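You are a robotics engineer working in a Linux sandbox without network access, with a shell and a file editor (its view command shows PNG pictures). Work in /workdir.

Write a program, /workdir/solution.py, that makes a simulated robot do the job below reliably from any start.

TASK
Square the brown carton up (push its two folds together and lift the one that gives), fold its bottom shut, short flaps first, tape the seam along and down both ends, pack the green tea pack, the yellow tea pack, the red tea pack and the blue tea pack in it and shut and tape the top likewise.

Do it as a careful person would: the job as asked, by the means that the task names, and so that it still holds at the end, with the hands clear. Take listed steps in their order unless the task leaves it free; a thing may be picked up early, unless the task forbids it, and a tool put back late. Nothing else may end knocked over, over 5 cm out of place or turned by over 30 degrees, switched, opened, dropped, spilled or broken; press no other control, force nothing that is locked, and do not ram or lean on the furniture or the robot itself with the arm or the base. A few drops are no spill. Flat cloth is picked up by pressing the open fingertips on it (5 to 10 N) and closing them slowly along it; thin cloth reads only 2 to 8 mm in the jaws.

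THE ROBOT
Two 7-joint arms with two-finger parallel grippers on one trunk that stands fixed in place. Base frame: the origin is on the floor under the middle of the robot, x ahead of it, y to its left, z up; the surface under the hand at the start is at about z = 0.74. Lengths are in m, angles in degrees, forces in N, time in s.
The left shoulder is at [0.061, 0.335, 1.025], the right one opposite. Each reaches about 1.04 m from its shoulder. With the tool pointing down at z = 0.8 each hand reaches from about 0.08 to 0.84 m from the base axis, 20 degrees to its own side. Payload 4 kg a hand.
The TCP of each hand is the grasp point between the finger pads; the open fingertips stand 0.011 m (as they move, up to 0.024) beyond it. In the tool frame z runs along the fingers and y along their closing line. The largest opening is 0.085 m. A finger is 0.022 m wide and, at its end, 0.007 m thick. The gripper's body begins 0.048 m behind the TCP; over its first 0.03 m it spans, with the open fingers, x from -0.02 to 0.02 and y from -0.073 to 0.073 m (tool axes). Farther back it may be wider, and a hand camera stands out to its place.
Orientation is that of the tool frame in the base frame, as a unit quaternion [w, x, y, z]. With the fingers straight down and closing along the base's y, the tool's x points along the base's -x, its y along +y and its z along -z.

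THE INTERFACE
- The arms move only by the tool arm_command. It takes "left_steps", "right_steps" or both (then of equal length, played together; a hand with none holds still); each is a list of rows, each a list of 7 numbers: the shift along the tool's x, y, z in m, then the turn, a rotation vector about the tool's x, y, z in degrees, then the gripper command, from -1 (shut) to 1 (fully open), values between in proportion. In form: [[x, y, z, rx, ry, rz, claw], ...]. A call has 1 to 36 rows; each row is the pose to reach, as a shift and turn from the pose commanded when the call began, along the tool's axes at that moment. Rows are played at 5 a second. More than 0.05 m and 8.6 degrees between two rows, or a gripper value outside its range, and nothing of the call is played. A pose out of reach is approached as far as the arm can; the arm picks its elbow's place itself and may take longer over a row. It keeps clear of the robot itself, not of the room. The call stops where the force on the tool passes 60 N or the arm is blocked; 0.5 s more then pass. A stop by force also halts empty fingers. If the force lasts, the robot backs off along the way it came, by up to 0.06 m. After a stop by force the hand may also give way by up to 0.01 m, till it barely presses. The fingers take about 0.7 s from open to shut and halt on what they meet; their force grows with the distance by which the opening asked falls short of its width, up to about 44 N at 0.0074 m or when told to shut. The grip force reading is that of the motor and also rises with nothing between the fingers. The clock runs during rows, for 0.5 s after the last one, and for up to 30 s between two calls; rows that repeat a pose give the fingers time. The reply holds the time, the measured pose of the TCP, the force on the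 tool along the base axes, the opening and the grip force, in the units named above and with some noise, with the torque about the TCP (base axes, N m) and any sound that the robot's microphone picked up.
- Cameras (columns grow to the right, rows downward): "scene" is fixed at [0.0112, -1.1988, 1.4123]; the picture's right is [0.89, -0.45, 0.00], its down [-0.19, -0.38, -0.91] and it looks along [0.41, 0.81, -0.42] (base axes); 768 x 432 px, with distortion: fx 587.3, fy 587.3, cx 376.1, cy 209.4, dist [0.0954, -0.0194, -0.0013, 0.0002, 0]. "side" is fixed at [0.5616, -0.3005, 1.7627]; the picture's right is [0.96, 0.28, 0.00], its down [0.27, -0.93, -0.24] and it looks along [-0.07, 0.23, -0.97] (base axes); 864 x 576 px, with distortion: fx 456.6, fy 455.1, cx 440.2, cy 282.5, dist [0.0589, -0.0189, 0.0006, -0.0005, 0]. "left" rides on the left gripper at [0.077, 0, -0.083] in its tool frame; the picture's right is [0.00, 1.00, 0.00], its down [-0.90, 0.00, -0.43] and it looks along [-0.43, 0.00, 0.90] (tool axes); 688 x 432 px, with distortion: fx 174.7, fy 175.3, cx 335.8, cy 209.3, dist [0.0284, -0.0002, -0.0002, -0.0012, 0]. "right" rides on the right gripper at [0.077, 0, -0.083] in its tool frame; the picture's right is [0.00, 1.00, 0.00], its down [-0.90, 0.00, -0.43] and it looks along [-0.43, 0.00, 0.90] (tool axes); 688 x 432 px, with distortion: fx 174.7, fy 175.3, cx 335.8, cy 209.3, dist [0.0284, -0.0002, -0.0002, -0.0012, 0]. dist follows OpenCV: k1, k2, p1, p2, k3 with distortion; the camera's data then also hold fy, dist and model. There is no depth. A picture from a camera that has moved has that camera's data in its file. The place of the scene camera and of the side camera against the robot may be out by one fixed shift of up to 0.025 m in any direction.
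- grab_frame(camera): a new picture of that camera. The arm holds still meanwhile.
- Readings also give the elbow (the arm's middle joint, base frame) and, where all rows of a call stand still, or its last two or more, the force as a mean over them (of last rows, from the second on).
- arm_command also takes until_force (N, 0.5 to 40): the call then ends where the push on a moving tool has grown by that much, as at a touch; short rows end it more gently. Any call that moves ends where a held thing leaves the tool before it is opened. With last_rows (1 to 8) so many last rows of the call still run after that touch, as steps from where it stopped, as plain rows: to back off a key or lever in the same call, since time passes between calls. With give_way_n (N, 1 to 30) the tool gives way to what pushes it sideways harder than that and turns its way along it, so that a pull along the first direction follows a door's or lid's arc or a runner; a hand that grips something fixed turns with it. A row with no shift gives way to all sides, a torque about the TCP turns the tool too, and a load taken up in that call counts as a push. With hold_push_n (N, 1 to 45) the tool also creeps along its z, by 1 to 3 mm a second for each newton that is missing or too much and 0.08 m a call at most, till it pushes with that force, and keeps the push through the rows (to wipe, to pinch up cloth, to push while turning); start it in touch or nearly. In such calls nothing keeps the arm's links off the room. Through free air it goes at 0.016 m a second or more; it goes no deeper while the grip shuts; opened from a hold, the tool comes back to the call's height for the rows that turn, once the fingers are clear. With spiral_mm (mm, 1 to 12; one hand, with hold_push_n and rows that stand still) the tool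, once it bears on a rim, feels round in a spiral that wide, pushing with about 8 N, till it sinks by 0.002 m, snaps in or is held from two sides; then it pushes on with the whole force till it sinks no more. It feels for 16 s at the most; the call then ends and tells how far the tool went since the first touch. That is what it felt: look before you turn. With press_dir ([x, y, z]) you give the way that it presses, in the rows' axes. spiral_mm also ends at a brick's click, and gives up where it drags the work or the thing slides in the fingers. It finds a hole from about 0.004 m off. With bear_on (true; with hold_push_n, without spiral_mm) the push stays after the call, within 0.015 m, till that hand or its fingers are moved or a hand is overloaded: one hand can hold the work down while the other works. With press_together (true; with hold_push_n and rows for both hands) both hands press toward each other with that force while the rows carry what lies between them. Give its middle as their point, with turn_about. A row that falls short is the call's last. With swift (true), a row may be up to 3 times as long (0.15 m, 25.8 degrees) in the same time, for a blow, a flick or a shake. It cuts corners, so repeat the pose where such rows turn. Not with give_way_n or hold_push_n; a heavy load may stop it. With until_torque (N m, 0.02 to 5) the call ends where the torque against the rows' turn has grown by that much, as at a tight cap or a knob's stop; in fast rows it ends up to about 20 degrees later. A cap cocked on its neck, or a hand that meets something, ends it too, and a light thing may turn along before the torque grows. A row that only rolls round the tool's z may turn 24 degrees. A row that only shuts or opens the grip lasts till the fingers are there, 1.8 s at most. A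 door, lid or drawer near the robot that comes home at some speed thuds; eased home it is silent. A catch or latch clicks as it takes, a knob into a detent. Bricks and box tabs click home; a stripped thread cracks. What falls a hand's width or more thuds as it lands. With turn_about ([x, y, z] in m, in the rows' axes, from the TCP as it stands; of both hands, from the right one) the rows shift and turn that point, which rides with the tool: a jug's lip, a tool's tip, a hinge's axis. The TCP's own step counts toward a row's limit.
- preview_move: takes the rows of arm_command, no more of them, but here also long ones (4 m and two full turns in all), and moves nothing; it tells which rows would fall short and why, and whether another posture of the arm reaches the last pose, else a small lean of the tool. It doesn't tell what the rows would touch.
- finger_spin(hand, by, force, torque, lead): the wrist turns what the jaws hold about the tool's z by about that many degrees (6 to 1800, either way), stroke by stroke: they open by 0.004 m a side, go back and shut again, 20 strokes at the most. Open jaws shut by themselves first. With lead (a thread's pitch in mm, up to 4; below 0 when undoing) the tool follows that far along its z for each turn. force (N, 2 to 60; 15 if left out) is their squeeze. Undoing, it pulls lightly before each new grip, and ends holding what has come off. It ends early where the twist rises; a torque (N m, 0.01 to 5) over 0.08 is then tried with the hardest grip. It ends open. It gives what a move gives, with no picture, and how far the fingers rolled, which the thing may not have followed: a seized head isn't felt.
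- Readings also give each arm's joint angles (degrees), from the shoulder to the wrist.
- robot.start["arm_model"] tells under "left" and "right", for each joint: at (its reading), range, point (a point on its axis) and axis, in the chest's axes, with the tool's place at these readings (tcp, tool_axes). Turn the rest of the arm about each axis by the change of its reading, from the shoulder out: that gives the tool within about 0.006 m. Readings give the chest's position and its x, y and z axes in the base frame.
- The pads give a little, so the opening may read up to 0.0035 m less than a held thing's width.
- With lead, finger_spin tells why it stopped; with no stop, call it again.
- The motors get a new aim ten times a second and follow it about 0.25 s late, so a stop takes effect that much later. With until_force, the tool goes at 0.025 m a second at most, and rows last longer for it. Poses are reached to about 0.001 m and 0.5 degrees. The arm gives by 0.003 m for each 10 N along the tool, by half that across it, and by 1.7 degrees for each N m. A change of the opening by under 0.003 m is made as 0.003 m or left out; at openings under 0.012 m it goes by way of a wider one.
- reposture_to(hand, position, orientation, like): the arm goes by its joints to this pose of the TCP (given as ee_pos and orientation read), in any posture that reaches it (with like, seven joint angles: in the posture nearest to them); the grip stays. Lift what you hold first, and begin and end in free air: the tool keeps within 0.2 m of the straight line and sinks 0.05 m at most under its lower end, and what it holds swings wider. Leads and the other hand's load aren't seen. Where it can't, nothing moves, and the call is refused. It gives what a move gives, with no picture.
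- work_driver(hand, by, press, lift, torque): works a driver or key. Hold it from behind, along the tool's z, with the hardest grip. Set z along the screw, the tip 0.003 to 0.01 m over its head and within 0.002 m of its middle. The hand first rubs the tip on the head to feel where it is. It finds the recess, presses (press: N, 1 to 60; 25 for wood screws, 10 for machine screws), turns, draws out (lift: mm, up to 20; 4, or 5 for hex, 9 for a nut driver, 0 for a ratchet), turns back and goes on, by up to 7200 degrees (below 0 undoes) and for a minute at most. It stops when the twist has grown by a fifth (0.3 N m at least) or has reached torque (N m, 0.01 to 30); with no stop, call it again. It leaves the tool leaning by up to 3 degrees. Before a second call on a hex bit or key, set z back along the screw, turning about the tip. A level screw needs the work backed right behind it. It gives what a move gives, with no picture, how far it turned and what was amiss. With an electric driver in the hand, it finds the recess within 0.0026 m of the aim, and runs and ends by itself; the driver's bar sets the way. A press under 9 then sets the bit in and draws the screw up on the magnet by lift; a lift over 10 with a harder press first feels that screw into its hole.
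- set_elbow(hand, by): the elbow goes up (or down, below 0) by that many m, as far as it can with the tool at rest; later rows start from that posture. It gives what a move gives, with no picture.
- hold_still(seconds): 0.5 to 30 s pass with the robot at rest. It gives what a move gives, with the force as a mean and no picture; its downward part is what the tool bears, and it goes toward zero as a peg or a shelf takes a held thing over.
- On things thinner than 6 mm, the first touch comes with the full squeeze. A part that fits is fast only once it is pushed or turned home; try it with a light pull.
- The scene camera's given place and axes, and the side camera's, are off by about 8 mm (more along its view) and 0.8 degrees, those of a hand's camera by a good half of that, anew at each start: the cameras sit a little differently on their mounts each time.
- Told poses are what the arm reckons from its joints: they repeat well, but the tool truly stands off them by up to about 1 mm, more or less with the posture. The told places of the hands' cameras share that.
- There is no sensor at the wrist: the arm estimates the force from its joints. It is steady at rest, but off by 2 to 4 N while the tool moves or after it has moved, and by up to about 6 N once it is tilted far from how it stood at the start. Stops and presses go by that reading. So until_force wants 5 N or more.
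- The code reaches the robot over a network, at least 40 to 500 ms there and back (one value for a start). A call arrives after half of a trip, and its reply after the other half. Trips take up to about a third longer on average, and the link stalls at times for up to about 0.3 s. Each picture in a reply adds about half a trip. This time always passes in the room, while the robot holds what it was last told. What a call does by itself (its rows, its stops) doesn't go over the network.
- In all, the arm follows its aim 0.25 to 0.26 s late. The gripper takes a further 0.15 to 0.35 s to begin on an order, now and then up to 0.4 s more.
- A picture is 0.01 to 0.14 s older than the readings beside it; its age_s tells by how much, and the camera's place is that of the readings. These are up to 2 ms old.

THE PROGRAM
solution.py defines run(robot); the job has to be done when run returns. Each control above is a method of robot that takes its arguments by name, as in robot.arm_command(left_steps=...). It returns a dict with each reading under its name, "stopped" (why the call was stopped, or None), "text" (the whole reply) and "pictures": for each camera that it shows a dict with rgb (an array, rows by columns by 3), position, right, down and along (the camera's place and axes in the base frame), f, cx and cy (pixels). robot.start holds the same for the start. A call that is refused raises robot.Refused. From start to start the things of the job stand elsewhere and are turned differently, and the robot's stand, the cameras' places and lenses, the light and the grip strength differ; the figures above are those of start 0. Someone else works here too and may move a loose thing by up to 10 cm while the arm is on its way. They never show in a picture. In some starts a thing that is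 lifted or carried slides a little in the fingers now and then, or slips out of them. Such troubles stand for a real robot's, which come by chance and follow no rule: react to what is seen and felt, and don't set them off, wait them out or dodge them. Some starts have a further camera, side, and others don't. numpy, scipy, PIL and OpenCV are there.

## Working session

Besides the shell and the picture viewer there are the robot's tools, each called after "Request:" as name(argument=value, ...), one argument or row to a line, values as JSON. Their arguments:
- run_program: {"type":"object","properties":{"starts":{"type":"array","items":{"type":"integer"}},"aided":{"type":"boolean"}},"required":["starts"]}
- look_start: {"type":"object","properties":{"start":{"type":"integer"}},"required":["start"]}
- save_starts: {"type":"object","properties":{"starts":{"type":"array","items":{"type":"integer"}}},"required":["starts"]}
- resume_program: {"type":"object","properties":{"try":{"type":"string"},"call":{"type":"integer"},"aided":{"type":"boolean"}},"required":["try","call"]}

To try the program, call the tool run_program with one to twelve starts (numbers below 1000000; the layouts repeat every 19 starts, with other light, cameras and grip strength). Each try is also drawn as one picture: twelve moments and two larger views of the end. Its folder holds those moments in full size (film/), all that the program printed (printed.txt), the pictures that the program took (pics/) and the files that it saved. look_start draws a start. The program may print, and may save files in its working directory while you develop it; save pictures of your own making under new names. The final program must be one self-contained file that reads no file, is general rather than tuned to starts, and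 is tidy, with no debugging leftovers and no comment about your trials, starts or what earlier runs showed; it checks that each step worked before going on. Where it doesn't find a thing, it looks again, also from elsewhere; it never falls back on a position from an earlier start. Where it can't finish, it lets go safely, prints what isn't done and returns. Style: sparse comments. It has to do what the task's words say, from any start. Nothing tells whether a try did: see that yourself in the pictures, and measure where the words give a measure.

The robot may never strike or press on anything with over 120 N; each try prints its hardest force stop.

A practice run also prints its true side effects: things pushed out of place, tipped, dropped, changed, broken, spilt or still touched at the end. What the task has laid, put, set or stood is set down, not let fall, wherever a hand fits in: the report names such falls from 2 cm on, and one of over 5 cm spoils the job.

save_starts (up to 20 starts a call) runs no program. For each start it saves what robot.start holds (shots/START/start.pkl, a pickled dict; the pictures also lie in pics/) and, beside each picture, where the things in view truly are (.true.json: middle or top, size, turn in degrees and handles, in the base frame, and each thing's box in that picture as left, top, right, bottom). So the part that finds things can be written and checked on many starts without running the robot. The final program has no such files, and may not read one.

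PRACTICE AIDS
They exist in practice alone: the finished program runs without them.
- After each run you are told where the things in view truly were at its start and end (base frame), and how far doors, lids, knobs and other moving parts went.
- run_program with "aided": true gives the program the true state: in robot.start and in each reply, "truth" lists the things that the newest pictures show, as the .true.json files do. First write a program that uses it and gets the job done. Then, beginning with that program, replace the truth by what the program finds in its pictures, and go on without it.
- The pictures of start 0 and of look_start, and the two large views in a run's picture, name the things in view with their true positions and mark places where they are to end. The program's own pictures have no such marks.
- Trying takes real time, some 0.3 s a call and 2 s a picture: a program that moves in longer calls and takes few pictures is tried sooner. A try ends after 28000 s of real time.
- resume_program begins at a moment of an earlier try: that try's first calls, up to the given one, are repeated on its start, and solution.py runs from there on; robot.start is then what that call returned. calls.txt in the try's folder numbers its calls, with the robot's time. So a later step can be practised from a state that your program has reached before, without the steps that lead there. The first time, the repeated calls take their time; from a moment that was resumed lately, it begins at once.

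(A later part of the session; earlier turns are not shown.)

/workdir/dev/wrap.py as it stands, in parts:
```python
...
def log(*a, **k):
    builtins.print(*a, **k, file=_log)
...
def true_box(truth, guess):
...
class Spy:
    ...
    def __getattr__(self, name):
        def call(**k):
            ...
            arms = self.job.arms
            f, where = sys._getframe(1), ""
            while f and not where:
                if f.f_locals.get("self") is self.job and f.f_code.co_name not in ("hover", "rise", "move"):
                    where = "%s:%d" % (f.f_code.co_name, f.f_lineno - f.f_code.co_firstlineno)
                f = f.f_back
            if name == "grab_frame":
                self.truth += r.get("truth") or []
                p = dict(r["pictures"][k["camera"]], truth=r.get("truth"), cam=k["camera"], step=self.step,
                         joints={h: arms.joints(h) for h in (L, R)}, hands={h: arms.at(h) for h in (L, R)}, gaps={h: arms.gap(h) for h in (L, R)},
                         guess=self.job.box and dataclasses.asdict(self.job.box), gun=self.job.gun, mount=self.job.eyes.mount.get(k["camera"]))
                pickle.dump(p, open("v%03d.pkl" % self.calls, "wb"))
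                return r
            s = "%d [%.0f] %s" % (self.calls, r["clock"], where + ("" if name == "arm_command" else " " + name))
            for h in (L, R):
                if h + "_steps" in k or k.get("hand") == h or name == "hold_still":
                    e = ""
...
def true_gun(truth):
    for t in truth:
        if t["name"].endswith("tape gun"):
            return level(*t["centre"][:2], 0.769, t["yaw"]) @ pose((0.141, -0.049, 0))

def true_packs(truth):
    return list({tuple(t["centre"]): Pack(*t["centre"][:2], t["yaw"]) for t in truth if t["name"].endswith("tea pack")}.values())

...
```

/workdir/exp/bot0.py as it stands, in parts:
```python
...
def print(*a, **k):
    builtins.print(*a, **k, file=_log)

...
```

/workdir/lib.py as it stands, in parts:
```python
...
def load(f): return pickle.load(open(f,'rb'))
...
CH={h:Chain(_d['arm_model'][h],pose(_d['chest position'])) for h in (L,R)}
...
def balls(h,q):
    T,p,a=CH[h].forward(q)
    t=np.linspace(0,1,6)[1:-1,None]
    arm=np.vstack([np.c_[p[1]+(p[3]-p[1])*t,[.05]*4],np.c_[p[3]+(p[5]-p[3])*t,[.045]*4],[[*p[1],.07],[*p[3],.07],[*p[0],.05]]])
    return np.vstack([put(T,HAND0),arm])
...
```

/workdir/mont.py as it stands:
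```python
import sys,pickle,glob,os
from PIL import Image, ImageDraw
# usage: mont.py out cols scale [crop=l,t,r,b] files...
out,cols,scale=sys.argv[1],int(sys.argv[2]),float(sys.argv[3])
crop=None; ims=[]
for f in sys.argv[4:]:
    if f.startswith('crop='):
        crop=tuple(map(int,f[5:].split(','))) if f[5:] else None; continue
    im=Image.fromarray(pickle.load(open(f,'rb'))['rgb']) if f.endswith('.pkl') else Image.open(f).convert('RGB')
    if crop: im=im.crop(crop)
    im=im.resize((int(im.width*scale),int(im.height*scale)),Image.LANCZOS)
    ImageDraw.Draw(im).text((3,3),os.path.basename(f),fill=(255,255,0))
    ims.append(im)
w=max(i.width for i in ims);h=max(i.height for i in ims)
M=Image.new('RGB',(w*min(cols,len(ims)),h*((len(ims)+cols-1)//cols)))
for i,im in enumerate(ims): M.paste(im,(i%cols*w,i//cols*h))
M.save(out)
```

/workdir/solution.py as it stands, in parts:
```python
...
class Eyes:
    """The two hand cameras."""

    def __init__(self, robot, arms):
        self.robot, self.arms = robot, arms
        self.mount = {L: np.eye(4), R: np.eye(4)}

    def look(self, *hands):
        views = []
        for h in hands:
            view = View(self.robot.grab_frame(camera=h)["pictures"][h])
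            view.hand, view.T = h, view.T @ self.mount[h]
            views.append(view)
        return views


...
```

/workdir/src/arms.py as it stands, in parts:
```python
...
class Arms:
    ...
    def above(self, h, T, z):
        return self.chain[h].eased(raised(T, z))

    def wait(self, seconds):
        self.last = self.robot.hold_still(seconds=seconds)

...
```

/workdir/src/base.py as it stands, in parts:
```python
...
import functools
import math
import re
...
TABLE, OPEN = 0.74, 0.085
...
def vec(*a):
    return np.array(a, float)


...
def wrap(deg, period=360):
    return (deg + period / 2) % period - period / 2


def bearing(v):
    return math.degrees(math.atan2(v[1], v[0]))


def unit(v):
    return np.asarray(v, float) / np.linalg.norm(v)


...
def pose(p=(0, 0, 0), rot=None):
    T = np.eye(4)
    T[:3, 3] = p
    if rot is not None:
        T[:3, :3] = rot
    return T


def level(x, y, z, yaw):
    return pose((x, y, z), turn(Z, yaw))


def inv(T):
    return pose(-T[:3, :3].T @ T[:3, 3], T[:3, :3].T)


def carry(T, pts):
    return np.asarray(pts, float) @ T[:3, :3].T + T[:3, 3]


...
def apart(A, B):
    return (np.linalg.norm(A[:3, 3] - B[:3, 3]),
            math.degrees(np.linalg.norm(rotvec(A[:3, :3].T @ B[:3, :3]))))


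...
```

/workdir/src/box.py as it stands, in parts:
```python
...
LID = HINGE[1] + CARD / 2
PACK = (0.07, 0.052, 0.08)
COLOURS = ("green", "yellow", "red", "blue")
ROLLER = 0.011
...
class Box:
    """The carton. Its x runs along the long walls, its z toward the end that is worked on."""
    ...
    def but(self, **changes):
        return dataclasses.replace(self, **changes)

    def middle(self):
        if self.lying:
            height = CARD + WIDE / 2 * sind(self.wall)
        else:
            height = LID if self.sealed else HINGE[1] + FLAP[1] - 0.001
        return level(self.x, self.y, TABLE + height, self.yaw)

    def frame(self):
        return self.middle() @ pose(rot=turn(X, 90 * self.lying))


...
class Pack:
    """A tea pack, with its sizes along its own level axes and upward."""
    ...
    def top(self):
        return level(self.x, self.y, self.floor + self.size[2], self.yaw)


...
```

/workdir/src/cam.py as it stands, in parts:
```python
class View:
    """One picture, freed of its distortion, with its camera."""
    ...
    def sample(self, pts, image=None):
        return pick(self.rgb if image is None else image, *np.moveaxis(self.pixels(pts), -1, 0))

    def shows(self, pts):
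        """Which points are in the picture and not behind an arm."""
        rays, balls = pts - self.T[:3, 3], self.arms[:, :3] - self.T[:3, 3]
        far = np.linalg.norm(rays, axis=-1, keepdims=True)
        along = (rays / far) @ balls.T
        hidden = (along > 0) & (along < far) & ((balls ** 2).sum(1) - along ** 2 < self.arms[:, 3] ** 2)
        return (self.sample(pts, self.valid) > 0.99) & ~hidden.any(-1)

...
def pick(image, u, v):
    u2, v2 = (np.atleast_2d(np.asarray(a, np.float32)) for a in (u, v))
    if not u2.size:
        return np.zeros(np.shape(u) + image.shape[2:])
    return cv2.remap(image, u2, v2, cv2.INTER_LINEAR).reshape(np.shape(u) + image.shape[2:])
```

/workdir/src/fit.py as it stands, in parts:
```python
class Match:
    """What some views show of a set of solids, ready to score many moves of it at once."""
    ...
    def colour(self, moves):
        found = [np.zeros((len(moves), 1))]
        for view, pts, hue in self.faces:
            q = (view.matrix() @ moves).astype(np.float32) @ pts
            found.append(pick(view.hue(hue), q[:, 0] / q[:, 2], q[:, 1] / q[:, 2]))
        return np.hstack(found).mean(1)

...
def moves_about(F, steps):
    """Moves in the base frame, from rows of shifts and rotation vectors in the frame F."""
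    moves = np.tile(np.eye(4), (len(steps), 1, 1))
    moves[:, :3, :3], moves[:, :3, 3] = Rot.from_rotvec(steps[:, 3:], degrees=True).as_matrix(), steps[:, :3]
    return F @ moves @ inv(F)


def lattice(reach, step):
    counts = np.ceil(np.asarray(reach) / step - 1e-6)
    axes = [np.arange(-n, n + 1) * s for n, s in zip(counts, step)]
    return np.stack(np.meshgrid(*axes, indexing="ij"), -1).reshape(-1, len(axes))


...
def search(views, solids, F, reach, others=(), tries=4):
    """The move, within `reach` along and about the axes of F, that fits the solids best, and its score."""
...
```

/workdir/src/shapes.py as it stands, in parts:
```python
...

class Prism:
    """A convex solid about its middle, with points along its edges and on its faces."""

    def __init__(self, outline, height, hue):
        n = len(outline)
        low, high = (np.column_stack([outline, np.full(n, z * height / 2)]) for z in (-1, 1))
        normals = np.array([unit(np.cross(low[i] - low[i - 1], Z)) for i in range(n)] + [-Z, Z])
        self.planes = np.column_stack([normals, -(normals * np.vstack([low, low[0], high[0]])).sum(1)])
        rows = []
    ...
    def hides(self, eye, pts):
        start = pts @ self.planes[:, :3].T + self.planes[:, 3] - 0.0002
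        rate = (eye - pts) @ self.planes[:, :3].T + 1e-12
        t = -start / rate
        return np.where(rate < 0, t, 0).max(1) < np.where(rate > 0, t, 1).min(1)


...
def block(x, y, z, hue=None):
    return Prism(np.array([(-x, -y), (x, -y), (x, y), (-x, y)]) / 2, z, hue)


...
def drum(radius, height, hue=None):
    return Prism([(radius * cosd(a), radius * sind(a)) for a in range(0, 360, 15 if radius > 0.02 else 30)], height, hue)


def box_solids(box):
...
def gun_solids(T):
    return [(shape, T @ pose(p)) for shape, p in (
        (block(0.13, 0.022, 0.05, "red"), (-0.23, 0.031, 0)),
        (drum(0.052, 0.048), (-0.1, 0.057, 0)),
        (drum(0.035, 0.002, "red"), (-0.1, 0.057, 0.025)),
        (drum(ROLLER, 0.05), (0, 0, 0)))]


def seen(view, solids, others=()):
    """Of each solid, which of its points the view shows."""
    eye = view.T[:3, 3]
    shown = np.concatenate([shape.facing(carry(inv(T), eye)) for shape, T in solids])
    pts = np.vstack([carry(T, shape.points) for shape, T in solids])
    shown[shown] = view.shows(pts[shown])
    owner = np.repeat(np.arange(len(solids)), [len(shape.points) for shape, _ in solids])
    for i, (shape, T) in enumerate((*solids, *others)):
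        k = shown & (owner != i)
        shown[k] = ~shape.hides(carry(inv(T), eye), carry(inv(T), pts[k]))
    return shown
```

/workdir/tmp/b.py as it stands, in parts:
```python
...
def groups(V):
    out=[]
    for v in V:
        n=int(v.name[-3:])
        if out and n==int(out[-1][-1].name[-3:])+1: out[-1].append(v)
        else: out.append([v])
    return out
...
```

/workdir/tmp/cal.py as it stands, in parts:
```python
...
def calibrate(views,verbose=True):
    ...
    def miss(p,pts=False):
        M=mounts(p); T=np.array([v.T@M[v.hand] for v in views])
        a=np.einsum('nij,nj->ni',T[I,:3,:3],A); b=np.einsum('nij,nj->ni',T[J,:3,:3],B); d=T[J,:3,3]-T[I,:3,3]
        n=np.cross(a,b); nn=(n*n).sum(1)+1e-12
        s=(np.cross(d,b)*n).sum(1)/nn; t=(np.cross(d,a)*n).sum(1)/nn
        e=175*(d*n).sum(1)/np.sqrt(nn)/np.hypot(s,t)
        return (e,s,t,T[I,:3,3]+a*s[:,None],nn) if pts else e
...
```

```bash
cd /workdir && sed -i 's/^HINGE, FLAP, SLOT = .*/HINGE, FLAP, SLOT = (0.047, 0.0505), 0.072, 0.0055/; s/^ROLLER = .*/ROLLER = 0.012/' src/box.py && sed -i 's/FLAP\[[1k]\]/FLAP/g; s/SLOT\[k\]/SLOT/' src/*.py && sed -i 's/pose((0.141, -0.049, 0))/pose((0.141, -0.05, 0))/' dev/wrap.py && python3 - <<'E'
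s=open('src/shapes.py').read()
a=s.index("        (block(0.13, 0.022"); b=s.index("def seen")
s=s[:a]+'''        (block(0.128, 0.02, 0.028, "red"), (-0.229, 0.031, 0)),
        (drum(0.054, 0.047), (-0.105, 0.0595, 0)),
        (drum(0.0375, 0.049, "red"), (-0.105, 0.0595, 0)),
        (drum(ROLLER, 0.051), (0, 0, 0)))]


def pack_solids(colour, pack):
    return [(block(*pack.size, colour), pack.top() @ pose(-pack.size[2] / 2 * Z))]


'''+s[b:]
open('src/shapes.py','w').write(s)
s=open('mk').read()
s=s.replace("'cam','eyes','see','room','job'","'cam','shapes','fit','eyes','room','see','job'")
open('mk','w').write(s)
E
cat > src/eyes.py <<'E'


def table_grid(step, height=0.0):
    xs, ys = np.meshgrid(np.arange(0.05, 1.0, step), np.arange(-1.0, 0.5, step), indexing="ij")
    return np.dstack([xs, ys, np.full(xs.shape, TABLE + height)])


def features(view, step=0.0015):
    """Rays, in the camera's frame, to marks that are found in the view as seen from straight above."""
    grid = table_grid(step)
    grey = np.uint8(255 * (cv2.cvtColor(view.sample(grid), cv2.COLOR_RGB2GRAY) / 255) ** 0.7)
    usable = (view.sample(grid, view.valid) > 0.99) & (np.linalg.norm(grid - view.T[:3, 3], axis=2) < 0.9)
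    mask = cv2.erode(np.uint8(usable), np.ones((15, 15), np.uint8))
    marks, codes = cv2.SIFT_create(2500, contrastThreshold=0.008).detectAndCompute(grey, mask)
    return [unit(carry(inv(view.T), grid[0, 0] + step * vec(m.pt[1] - 0.25, m.pt[0] - 0.25, 0))) for m in marks], codes


class Eyes:
    """The two hand cameras."""

    def __init__(self, robot, arms):
        self.robot, self.arms = robot, arms
        self.mount = {L: np.eye(4), R: np.eye(4)}

    def look(self, *hands):
        self.arms.wait(0.5)
        arms = np.vstack([self.arms.balls(h) for h in (L, R)])
        views = [View(self.robot.grab_frame(camera=h)["pictures"][h], h, arms) for h in hands or (L, R)]
        for view in views:
            view.T = view.T @ self.mount[view.hand]
        return views

    def calibrate(self, views):
        """Finds how the cameras sit on their mounts, by making the rays to like marks meet."""
        found = [(i, *features(view)) for i, view in enumerate(views)]
        pairs = [(i, j, a[m.queryIdx], b[m.trainIdx])
                 for (i, a, p), (j, b, q) in itertools.combinations([f for f in found if len(f[1]) > 2], 2)
                 for m, second in cv2.BFMatcher().knnMatch(p, q, k=2) if m.distance < 0.75 * second.distance]
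        if len(pairs) < 100:
            return
        first, second, rays_a, rays_b = map(np.array, zip(*pairs))

        def mounts(p):
            return dict(zip((L, R), moves_about(np.eye(4), p.reshape(2, 6) * np.repeat((0.004, 0.4), 3))))

        def misses(p):
            mount = mounts(p)
            T = np.array([view.T @ mount[view.hand] for view in views])
            a, b = (np.einsum("nij,nj->ni", T[k, :3, :3], rays) for k, rays in ((first, rays_a), (second, rays_b)))
            base, n = T[second, :3, 3] - T[first, :3, 3], np.cross(a, b)
            sine = np.linalg.norm(n, axis=1) + 1e-9
            s, t = ((np.cross(base, ray) * n).sum(1) / sine ** 2 for ray in (b, a))
            return views[0].K[0, 0] * (base * n).sum(1) / sine / np.hypot(s, t), (np.minimum(s, t) > 0.15) & (sine > 0.1)

        p = np.zeros(12)
        for limit in (6, 1.5, 0.7):
            miss, sound = misses(p)
            keep = sound & (np.abs(miss) < limit)
            p = optimize.least_squares(lambda x, k: np.r_[misses(x)[0][k], 0.2 * x], p, args=(keep,),
                                       loss="cauchy", f_scale=limit / 4).x
        change = mounts(p)
        self.mount = {h: self.mount[h] @ change[h] for h in change}
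        for view in views:
            view.T = view.T @ change[view.hand]
E
sed -i 's/^import math$/import itertools\nimport math/' src/base.py
cat > src/room.py <<'E'


def votes(views, hue, grid):
    """For each point, the share of the views showing it in which it has that colour."""
    shown = np.array([view.shows(grid) for view in views])
    return (shown * [view.sample(grid, view.hue(hue)) for view in views]).sum(0) / (shown.sum(0) + 0.5)


def spots(views, hue, heights, count):
    """The likeliest places on the table for a thing of that colour that fills those heights."""
    grid = table_grid(0.008)
    share = ndimage.gaussian_filter(np.min([votes(views, hue, grid + z * Z) for z in heights], 0) ** 2, 2)
    share -= ndimage.gaussian_filter(share, 6)
    peaks = (share == ndimage.maximum_filter(share, 11)) & (share > 0.01)
    return grid[peaks][np.argsort(-share[peaks])[:count]]


class Room:
    """Where there is room to work: behind the table's front edge and to the right of the packs."""

    def __init__(self, views, packs):
        grid = table_grid(0.005)
        wood = votes(views, "brown", grid).astype(np.float32)
        xs, slopes, ys = np.meshgrid(np.arange(0.08, 0.55, 0.003), np.arange(-0.4, 0.4, 0.01), np.arange(-0.7, 0.1, 0.01))
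        rows, columns = ((v.reshape(-1, v.shape[2]) - v0) / 0.005 for v, v0 in zip((xs + slopes * (ys + 0.3), ys), grid[0, 0]))
        best = (pick(wood, columns, rows + 1.5) - pick(wood, columns, rows - 1.5)).mean(1).argmax()
        self.front, self.slope = xs[..., 0].flat[best], slopes[..., 0].flat[best]
        self.packs = min(pack.y for pack in packs) - 0.04

    def edge(self, y):
        return self.front + self.slope * (y + 0.3)

    def flat_place(self):
        y = self.packs - 0.22
        return dict(x=max(0.41, self.edge(y) + 0.14), y=y, yaw=-95)

    def work_place(self):
        y = self.packs - 0.25
        return vec(max(0.43, self.edge(y) + 0.12), y, TABLE)

    def tape_place(self):
        y = min(self.packs - 0.15, -0.2)
        x = max(0.39, self.edge(y) + 0.13)
        out = vec(x - 0.057, y + 0.335)
        return x, y, bearing(out) + np.interp(np.linalg.norm(out), (0.33, 0.52), (9, -10)) - 180
E
cat > src/see.py <<'E'


GUN_MIDDLE = pose((-0.165, 0.04, 0))
GUN_RESTS = [pose((0, 0, 0.029))]


def best_of(found):
    return max(found, key=lambda f: f[1], default=(None, 0))


def placed(thing, M):
    x, y, _ = carry(M, (thing.x, thing.y, 0))
    return dataclasses.replace(thing, x=x, y=y, yaw=thing.yaw + bearing(M[:, 0]))


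def fit_box(views, box, reach=0.025, spin=10, others=()):
    M, score = search(views, box_solids(box), box.middle(), (reach, reach, 0, 0, 0, spin), others)
    return placed(box, M), score


def sweep_box(views, box, reach, spin, others=()):
    """Looks for the carton far and wide."""
    tiles = lattice(vec(*reach) - 0.05, (0.1, 0.1))
    return best_of(fit_box(views, box.but(x=box.x + x, y=box.y + y), 0.05, spin, others) for x, y in tiles)


def fit_flaps(views, box, others=()):
    for i in (2, 3, 0, 1):
        def evidence(angle):
            solids = box_solids(box.but(flaps=box.flaps[:i] + (angle,) + box.flaps[i + 1:]))
            match = Match(views, [solids.pop(3 * i + 1)], [*solids, *others])
            return (match.score()[0] - 0.15) * math.sqrt(match.count)
        box = box.but(flaps=box.flaps[:i] + (max(range(-9, 91, 3), key=evidence),) + box.flaps[i + 1:])
    return box


def fit_pack(views, colour, pack, reach=0.02, spin=45, others=()):
    M, score = search(views, pack_solids(colour, pack), pack.top(), (reach, reach, 0, 0, 0, spin), others)
    return placed(pack, M), score


def sweep_pack(views, colour, sizes=(PACK,), others=()):
    return best_of(fit_pack(views, colour, Pack(x, y, yaw, size), 0.03, others=others)
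                   for x, y, _ in spots(views, colour, (0.01, 0.045), 3) for yaw in (0, 90) for size in sizes)


def fit_gun(views, T, reach=0.02, spin=10, others=()):
    M, score = search(views, gun_solids(T), pose((T @ GUN_MIDDLE)[:3, 3]), (reach, reach, 0, 0, 0, spin), others)
    return M @ T, score


def sweep_gun(views, rests, others=()):
    return best_of(fit_gun(views, level(*spot, yaw) @ rest @ inv(GUN_MIDDLE), 0.08, 45, others)
                   for spot in spots(views, "red", (0.045,), 4) for yaw in (0, 90, 180, 270) for rest in rests)
E
cat > tmp/s.py <<'E'
from lib import *
import time,sys
for d in sys.argv[1:]:
    V=views(d,0); tr=sum([v.p['truth'] for v in V],[]); t0=time.time(); out=d+' '
    b,s=sweep_box(V,Box(0.48,-0.25,-90),(.15,.25),45); t=true_box(tr,Box(0,0,-90))
    out+='box %.2f %.1fmm %.1f (%.0fs)'%(s,1000*math.hypot(b.x-t.x,b.y-t.y),b.yaw-t.yaw,time.time()-t0); t0=time.time()
    P=[]
    for c in COLOURS:
        p,s=sweep_pack(V,c); P.append(p); t=min(true_packs(tr),key=lambda q:math.hypot(q.x-p.x,q.y-p.y))
        out+=' | %s %.2f c%.2f %.1fmm %.0f'%(c[0],s,Match(V,pack_solids(c,p)).colour(np.eye(4)[None])[0],1000*math.hypot(p.x-t.x,p.y-t.y),wrap(p.yaw-t.yaw,180))
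    out+=' (%.0fs)'%(time.time()-t0); t0=time.time()
    g,s=sweep_gun(V,GUN_RESTS[:1]); e=apart(g@GUN_MIDDLE,true_gun(tr)@GUN_MIDDLE)
    out+=' gun %.2f %.1fmm %.1f (%.0fs)'%(s,1000*e[0],e[1],time.time()-t0)
    r=Room(V,P); print(out,'edge %.3f %.2f'%(r.front,r.slope),flush=True)
E
./py tmp/s.py 43_start9 43_start14 43_start18 26_start16
```

```text
43_start9 box 0.42 1.0mm -0.3 (6s) | g 0.09 c0.29 27.1mm -7 | y 0.34 c0.48 0.9mm -0 | r 0.46 c0.78 1.7mm -0 | b 0.12 c0.20 3.7mm -8 (2s) gun 0.45 1.1mm 0.3 (4s) edge 0.371 -0.07
43_start14 box 0.46 0.9mm 0.1 (5s) | g 0.33 c0.42 0.3mm -0 | y 0.33 c0.54 1.2mm -1 | r 0.42 c0.68 1.2mm -0 | b 0.27 c0.31 1.0mm 0 (2s) gun 0.54 0.6mm 0.3 (3s) edge 0.308 -0.08
43_start18 box 0.48 0.5mm 0.2 (5s) | g 0.33 c0.45 2.2mm 1 | y 0.34 c0.44 1.9mm -0 | r 0.39 c0.69 2.5mm 0 | b 0.33 c0.37 0.8mm 0 (2s) gun 0.55 1.6mm 0.2 (5s) edge 0.320 -0.08
26_start16 box 0.46 0.6mm -0.2 (5s) | g 0.30 c0.37 1.5mm -0 | y 0.32 c0.39 1.8mm -0 | r 0.55 c0.90 0.6mm -0 | b 0.27 c0.24 1.7mm -0 (2s) gun 0.52 0.8mm 0.2 (4s) edge 0.218 -0.08
```

```bash
cd /workdir && cat > tmp/c.py <<'E'
from lib import *
import collections
S=collections.defaultdict(list)
def add(V,packs):
    sol=[pack_solids('red',p) for p in packs]
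    for i,p in enumerate(packs):
        rows=[]
        for v in V:
            sh,T=sol[i][0]; k=seen(v,sol[i],sum(sol[:i]+sol[i+1:],[]))&~sh.ways.any(1)
            for f in set(sh.faces[k,0]):
                kk=k&(sh.faces[:,0]==f)
                if kk.sum()<6 or unit(v.T[:3,3]-T[:3,3])@T[:3,:3]@sh.planes[f,:3]<0.35: continue
                c=np.median(v.sample(carry(T,sh.points[kk]*np.where(abs(sh.planes[f,:3])>.5,1,.9))),0).astype(np.float32)+2
                rows.append((*cv2.cvtColor(c[None,None],cv2.COLOR_RGB2HSV)[0,0],f==5))
        if not rows: continue
        r=np.array(rows); h=r[r[:,1].argmax(),0]
        S[min(COLOURS,key=lambda c:abs(wrap(h-HUES[c][0])))]+=rows
for k in range(19):
    d=load(f'shots/{k}/start.pkl'); tr=[]
    for f in glob.glob(f'shots/{k}/**/*.true.json',recursive=True):
        j=json.load(open(f)); tr+=j if isinstance(j,list) else j.get('things',j)
    V=[View(d['pictures'][h],h,CH[h].balls(np.radians(d[h+'_joint angles']))) for h in (L,R)]
    add(V,true_packs(tr)); b=true_box(tr,Box(0,0,-90))
    for v in V:
        for name,pts in (('brown',[(x,y,.005) for x in (-.1,0,.1) for y in (-.08,.08)]),('wood',[(x,y,-.006) for x in (-.185,.19) for y in (-.04,0,.04)])):
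            q=carry(b.middle(),pts); q=q[v.shows(q)]
            if len(q)>1: S[name].append((*cv2.cvtColor(np.median(v.sample(q),0).astype(np.float32)[None,None]+2,cv2.COLOR_RGB2HSV)[0,0],1))
for d in ('43_start9','43_start14','43_start18','26_start16'):
    V=views(d,0); add(V,true_packs(sum([v.p['truth'] for v in V],[])))
for c,r in S.items():
    r=np.array(r); r[:,0]=wrap(r[:,0]-120)+120
    for top in (0,1):
        q=r[r[:,3]==top]
        if len(q): print(c,top,len(q),*[np.percentile(q[:,i],(2,10,50,90,98)).round(2 if i==1 else 0) for i in range(3)])
E
./py tmp/c.py
```

```text
green 0 42 [ 43.  50.  81. 100. 107.] [0.31 0.35 0.45 0.51 0.52] [ 42.  50.  68.  82. 103.]
green 1 51 [122. 131. 139. 145. 146.] [0.24 0.4  0.55 0.63 0.65] [ 74. 110. 140. 165. 176.]
yellow 0 51 [34. 35. 38. 79. 91.] [0.42 0.48 0.84 0.89 0.91] [ 58.  66.  95. 132. 153.]
yellow 1 69 [ 41.  43.  47. 119. 136.] [0.18 0.38 0.72 0.81 0.84] [119. 146. 210. 256. 257.]
red 0 70 [ 5.  7. 12. 18. 20.] [0.59 0.67 0.75 0.81 0.83] [ 75.  82.  99. 132. 142.]
red 1 62 [-0.  2.  3.  6.  8.] [0.53 0.58 0.68 0.76 0.78] [160. 177. 204. 239. 248.]
blue 0 71 [-25.   9. 235. 281. 293.] [0.06 0.11 0.2  0.4  0.45] [ 39.  46.  64.  90. 104.]
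blue 1 65 [214. 215. 217. 219. 226.] [0.19 0.48 0.66 0.74 0.75] [109. 138. 174. 201. 208.]
brown 1 38 [30. 32. 34. 38. 40.] [0.34 0.36 0.42 0.47 0.5 ] [134. 142. 166. 189. 203.]
wood 1 38 [14. 26. 31. 35. 84.] [0.38 0.44 0.51 0.59 0.64] [102. 140. 171. 194. 210.]
```

```bash
cd /workdir && python3 - <<'E'
s=open('src/shapes.py').read()
a=s.index("HUES ="); b=s.index("class Prism")
s=s[:a]+'''# Middle and spread of the hue, and the least saturation.
HUES = {"green": (115, 45, 0.28), "yellow": (47, 11, 0.58), "red": (4, 13, 0.42), "blue": (222, 25, 0.2),
        "brown": (32, 16, 0.15)}


'''+s[b:]
open('src/shapes.py','w').write(s)
s=open('src/room.py').read()
s=s.replace('''def spots(views, hue, heights, count):
    """The likeliest places on the table for a thing of that colour that fills those heights."""
    grid = table_grid(0.008)
    share = ndimage.gaussian_filter(np.min([votes(views, hue, grid + z * Z) for z in heights], 0) ** 2, 2)
''','''def spots(views, hue, height, count):
    """The likeliest places on the table for a thing whose top has that colour and height."""
    grid = table_grid(0.008)
    share = ndimage.gaussian_filter(votes(views, hue, grid + height * Z) ** 2, 2)
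''')
open('src/room.py','w').write(s)
s=open('src/see.py').read()
s=s.replace("for x, y, _ in spots(views, colour, (0.01, 0.045), 3) for yaw in (0, 90) for size in sizes)","for size in sizes for x, y, _ in spots(views, colour, size[2], 5) for yaw in (0, 90))").replace("(0.045,), 4","0.045, 4")
open('src/see.py','w').write(s)
E
./py tmp/s.py 43_start9 43_start14 43_start18 26_start16; for r in 030 031 032 033; do ls runs/${r}*/ | tr '\n' ' ' | cut -c1-200; echo; done
```

```text
43_start9 box 0.42 1.0mm -0.3 (5s) | g 0.35 c0.59 2.4mm -1 | y 0.46 c0.79 1.2mm -1 | r 0.48 c0.82 1.6mm -0 | b 0.25 c0.34 2.4mm -0 (2s) gun 0.46 1.1mm 0.3 (4s) edge 0.371 -0.07
43_start14 box 0.46 0.9mm 0.1 (5s) | g 0.44 c0.71 0.3mm -0 | y 0.37 c0.69 1.3mm -1 | r 0.44 c0.73 0.9mm -0 | b 0.34 c0.50 1.0mm 0 (2s) gun 0.54 0.5mm 0.3 (3s) edge 0.308 -0.08
43_start18 box 0.48 0.5mm 0.2 (5s) | g 0.42 c0.69 2.3mm 1 | y 0.43 c0.66 2.0mm -0 | r 0.41 c0.72 2.4mm -0 | b 0.37 c0.47 1.0mm 0 (2s) gun 0.55 1.6mm 0.2 (4s) edge 0.320 -0.08
26_start16 box 0.46 0.6mm -0.2 (5s) | g 0.37 c0.55 1.5mm -0 | y 0.44 c0.71 1.6mm -0 | r 0.56 c0.93 0.6mm 0 | b 0.32 c0.38 1.5mm 0 (2s) gun 0.52 0.6mm 0.2 (4s) edge 0.218 -0.08
calls.txt film film.png log.txt pics printed.txt solution.py state07.pkl v084.pkl v085.pkl v092.pkl 

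calls.txt film film.png log.txt printed.txt solution.py 

calls.txt film film.png log.txt pics printed.txt solution.py v122.pkl v123.pkl v126.pkl v127.pkl v130.pkl v131.pkl v133.pkl v134.pkl v136.pkl v137.pkl 

calls.txt film film.png log.txt pics printed.txt solution.py state07.pkl state08.pkl state09.pkl state10.pkl state11.pkl v084.pkl v085.pkl v092.pkl v128.pkl v129.pkl v131.pkl v132.pkl v134.pkl v135.pk
```

```bash
cd /workdir && python3 mont.py tmp/a.png 3 0.62 runs/032*/v12[37].pkl runs/032*/v131.pkl runs/033*/v129.pkl runs/033*/v132.pkl runs/033*/film/11*
```

```text
(no output)
```

View /workdir/tmp/a.png

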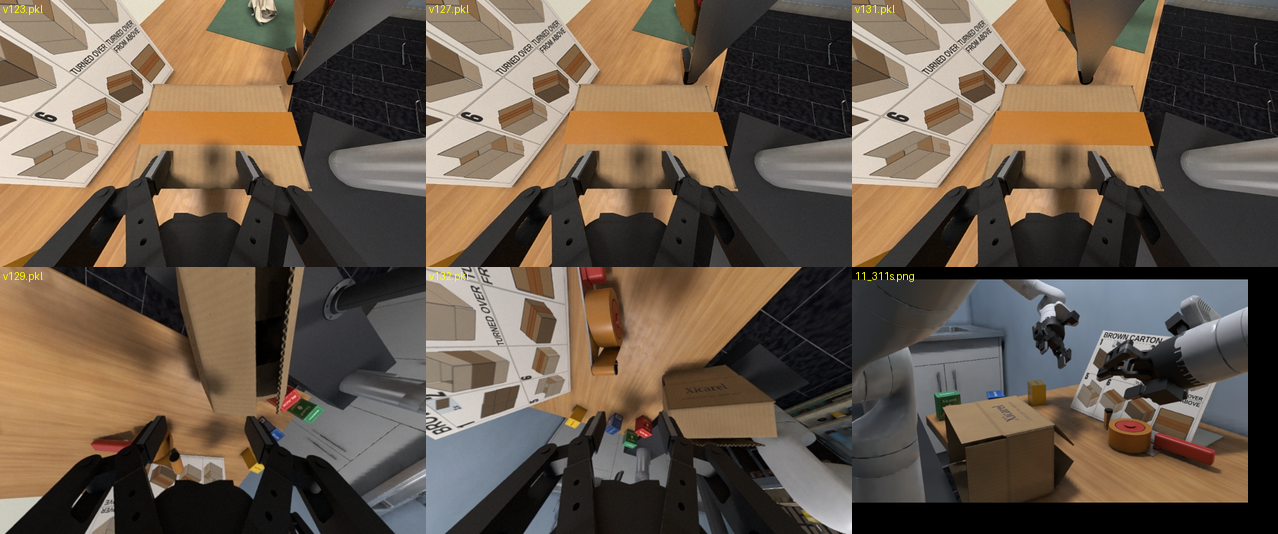

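```bash
cd /workdir && rm -f tmp/a.png && cp src/job.py old_src/job_aided.py && grep "fold:" runs/043_start14/log.txt | head -14 | cut -c1-125; grep "open_up:\|lay_out:" runs/043_start9/log.txt | cut -c1-125; ./py - <<'E'
from lib import *
from tmp.b import groups
def tint(v,pts,sol):
    k=v.shows(pts)
    for sh,T in sol: k&=~sh.hides(carry(inv(T),v.T[:3,3]),carry(inv(T),pts))
    if k.mean()<.5: return None
    c=np.median(v.sample(pts[k]),0)+3.
    return math.log(c[0]/c[2])
for d,st in (('43_start14',7),('43_start9',7),('39_start18',7)):
    g=groups(views(d,st))[-1]; b=true_box(sum([v.p['truth'] for v in g],[]),Box(**g[0].p['guess'])); sol=box_solids(b); F=b.frame()
    for v in g:
        out=[]
        for x,z in [(-.1045,z) for z in (.002,.015,.028,.04)]+[(x,LID+.001) for x in np.linspace(-.092,.092,10)]+[(.1045,z) for z in (.04,.028,.015,.002)]:
            a=tint(v,carry(F,[(x,y,z) for y in np.linspace(-.014,.014,8)]),sol); c=tint(v,carry(F,[(x,s*y,z) for s in(1,-1) for y in np.linspace(.036,.058,6)]),sol)
            out.append('  -  ' if a is None or c is None else '%5.2f'%(a-c))
        print(d,*out)
E
```

```text
57 [102] fold:22 L:F2,-1,-2 g0.0 R:F1,1,1 g85.2 | 0.429 -0.368 y-97.6 w89.5 f[-0 -0 0 0]
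58 [109] fold:24 L:F0,-1,0 g0.0 R:F-1,-2,7 g85.6 | 0.429 -0.370 y-97.6 w89.6 f[88 88 0 0]
59 [110] fold:25 L:F-2,-1,-4 g0.0 | 0.429 -0.370 y-97.7 w89.6 f[88 88 0 0]
60 [112] fold:27 L:F0,-1,-3 g34.8 | 0.429 -0.370 y-97.7 w89.6 f[88 89 0 0]
61 [114] fold:28 L:F1,-1,-2 g3.6 | 0.429 -0.370 y-97.7 w89.5 f[88 89 -0 0]
62 [118] fold:29 L:F-1,-2,-3 g3.6 | 0.429 -0.370 y-97.6 w89.7 f[89 89 66 0]
63 [120] fold:31 R:F-1,0,-1 g85.2 | 0.429 -0.370 y-97.5 w89.7 f[88 88 66 0]
64 [123] fold:32 R:e-2,1,3 F-2,0,8 g85.6 | 0.430 -0.371 y-97.4 w89.4 f[89 89 66 84]
65 [125] fold:33 L:F0,-2,-3 g3.6 | 0.430 -0.371 y-97.0 w89.2 f[89 89 38 84]
66 [126] fold:34 L:F-1,-1,-4 g28.0 | 0.430 -0.371 y-97.0 w89.2 f[89 89 37 84]
67 [128] fold:35 L:F0,0,-4 g28.0 | 0.430 -0.371 y-97.0 w89.2 f[89 89 37 84]
68 [130] fold:36 R:F-1,0,0 g85.2 | 0.423 -0.370 y-97.8 w89.4 f[86 87 36 45]
69 [131] fold:38 L:F-1,-2,-4 g28.0 R:F0,-1,0 g85.2 | 0.423 -0.370 y-97.8 w89.4 f[86 87 36 45]
237 [506] fold:22 L:F1,-1,-4 g0.0 R:F0,1,0 g85.2 | 0.430 -0.368 y-97.9 w90.0 f[-1 -1 1 0]
19 [19] lay_out:7 L:F-1,3,0 g75.2 R:F1,2,0 g75.2 | 0.527 -0.200 y-114.7 w2.0 f[0 -0 0 0]
20 [22] lay_out:8 L:e3,-3,7 F2,-1,8 g76.3 R:e3,-2,8 F1,-2,14 g76.3 | 0.516 -0.185 y-95.4 w2.0 f[0 0 0 0]
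21 [23] lay_out:9 L:e0,1,-107 F-1,0,-2 g75.2 R:e-1,-1,-108 F0,0,-1 g74.4 | 0.514 -0.184 y-95.1 w2.0 f[0 0 0 0] >stopped in ro
22 [25] lay_out:9 L:F-1,1,-1 g75.2 R:F1,0,0 g74.4 | 0.514 -0.184 y-95.1 w2.0 f[0 0 0 0]
29 [32] open_up:13 L:e0,-1,2 F1,0,3 g75.7 R:F1,1,-1 g74.4 | 0.514 -0.184 y-95.1 w2.0 f[0 0 0 0]
30 [36] open_up:14 L:e3,5,2 F-1,10,7 g75.9 R:e-1,-3,0 F2,-5,1 g74.4 | 0.514 -0.196 y-95.6 w39.9 f[0 0 0 0]
31 [38] open_up:16 R:e1,13,8 F2,1,0 g74.4 | 0.512 -0.216 y-95.1 w11.1 f[0 -0 0 0] >stopped in row 5 (left hand): the held thi
32 [38] open_up:16 L:e1,0,2 F1,0,4 g74.8 R:F2,1,-1 g74.4 | 0.512 -0.216 y-95.1 w11.1 f[0 -0 0 0]
33 [39] open_up:17 L:e0,-2,2 F0,-2,3 g75.2 | 0.512 -0.216 y-95.1 w11.1 f[0 -0 0 0]
34 [41] open_up:18 L:F0,0,0 g74.8 R:F0,0,0 g74.4 | 0.512 -0.216 y-95.1 w11.1 f[0 -0 0 0]
43_start14  0.68  0.72  0.78  0.79  0.87  0.82  0.88  0.72  0.54  0.54  0.56  0.65  0.71  0.81   -     -     -     -  
43_start14   -     -     -     -    0.47  0.53  0.56  0.58  0.62  0.66  0.68  0.66  0.59  0.51  1.11  1.00  1.04  1.00
43_start9  0.76  0.78  0.83  0.85  0.76  0.81  0.85  0.61  0.42  0.47  0.51  0.61  0.67  0.75   -     -     -     -  
43_start9   -     -     -     -     -     -     -    0.62  0.64  0.67  0.69  0.64  0.55  0.44  0.89  0.82  0.79  0.74
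39_start18 -0.01 -0.01  0.00 -0.02  0.89  0.83  0.84  0.68  0.52  0.35  0.36  0.43  0.56   -     -     -     -     -  
39_start18   -     -     -     -     -    0.56  0.60  0.64  0.66  0.70  0.69  0.63  0.54  0.47 -0.08  0.04  0.02  0.03
```

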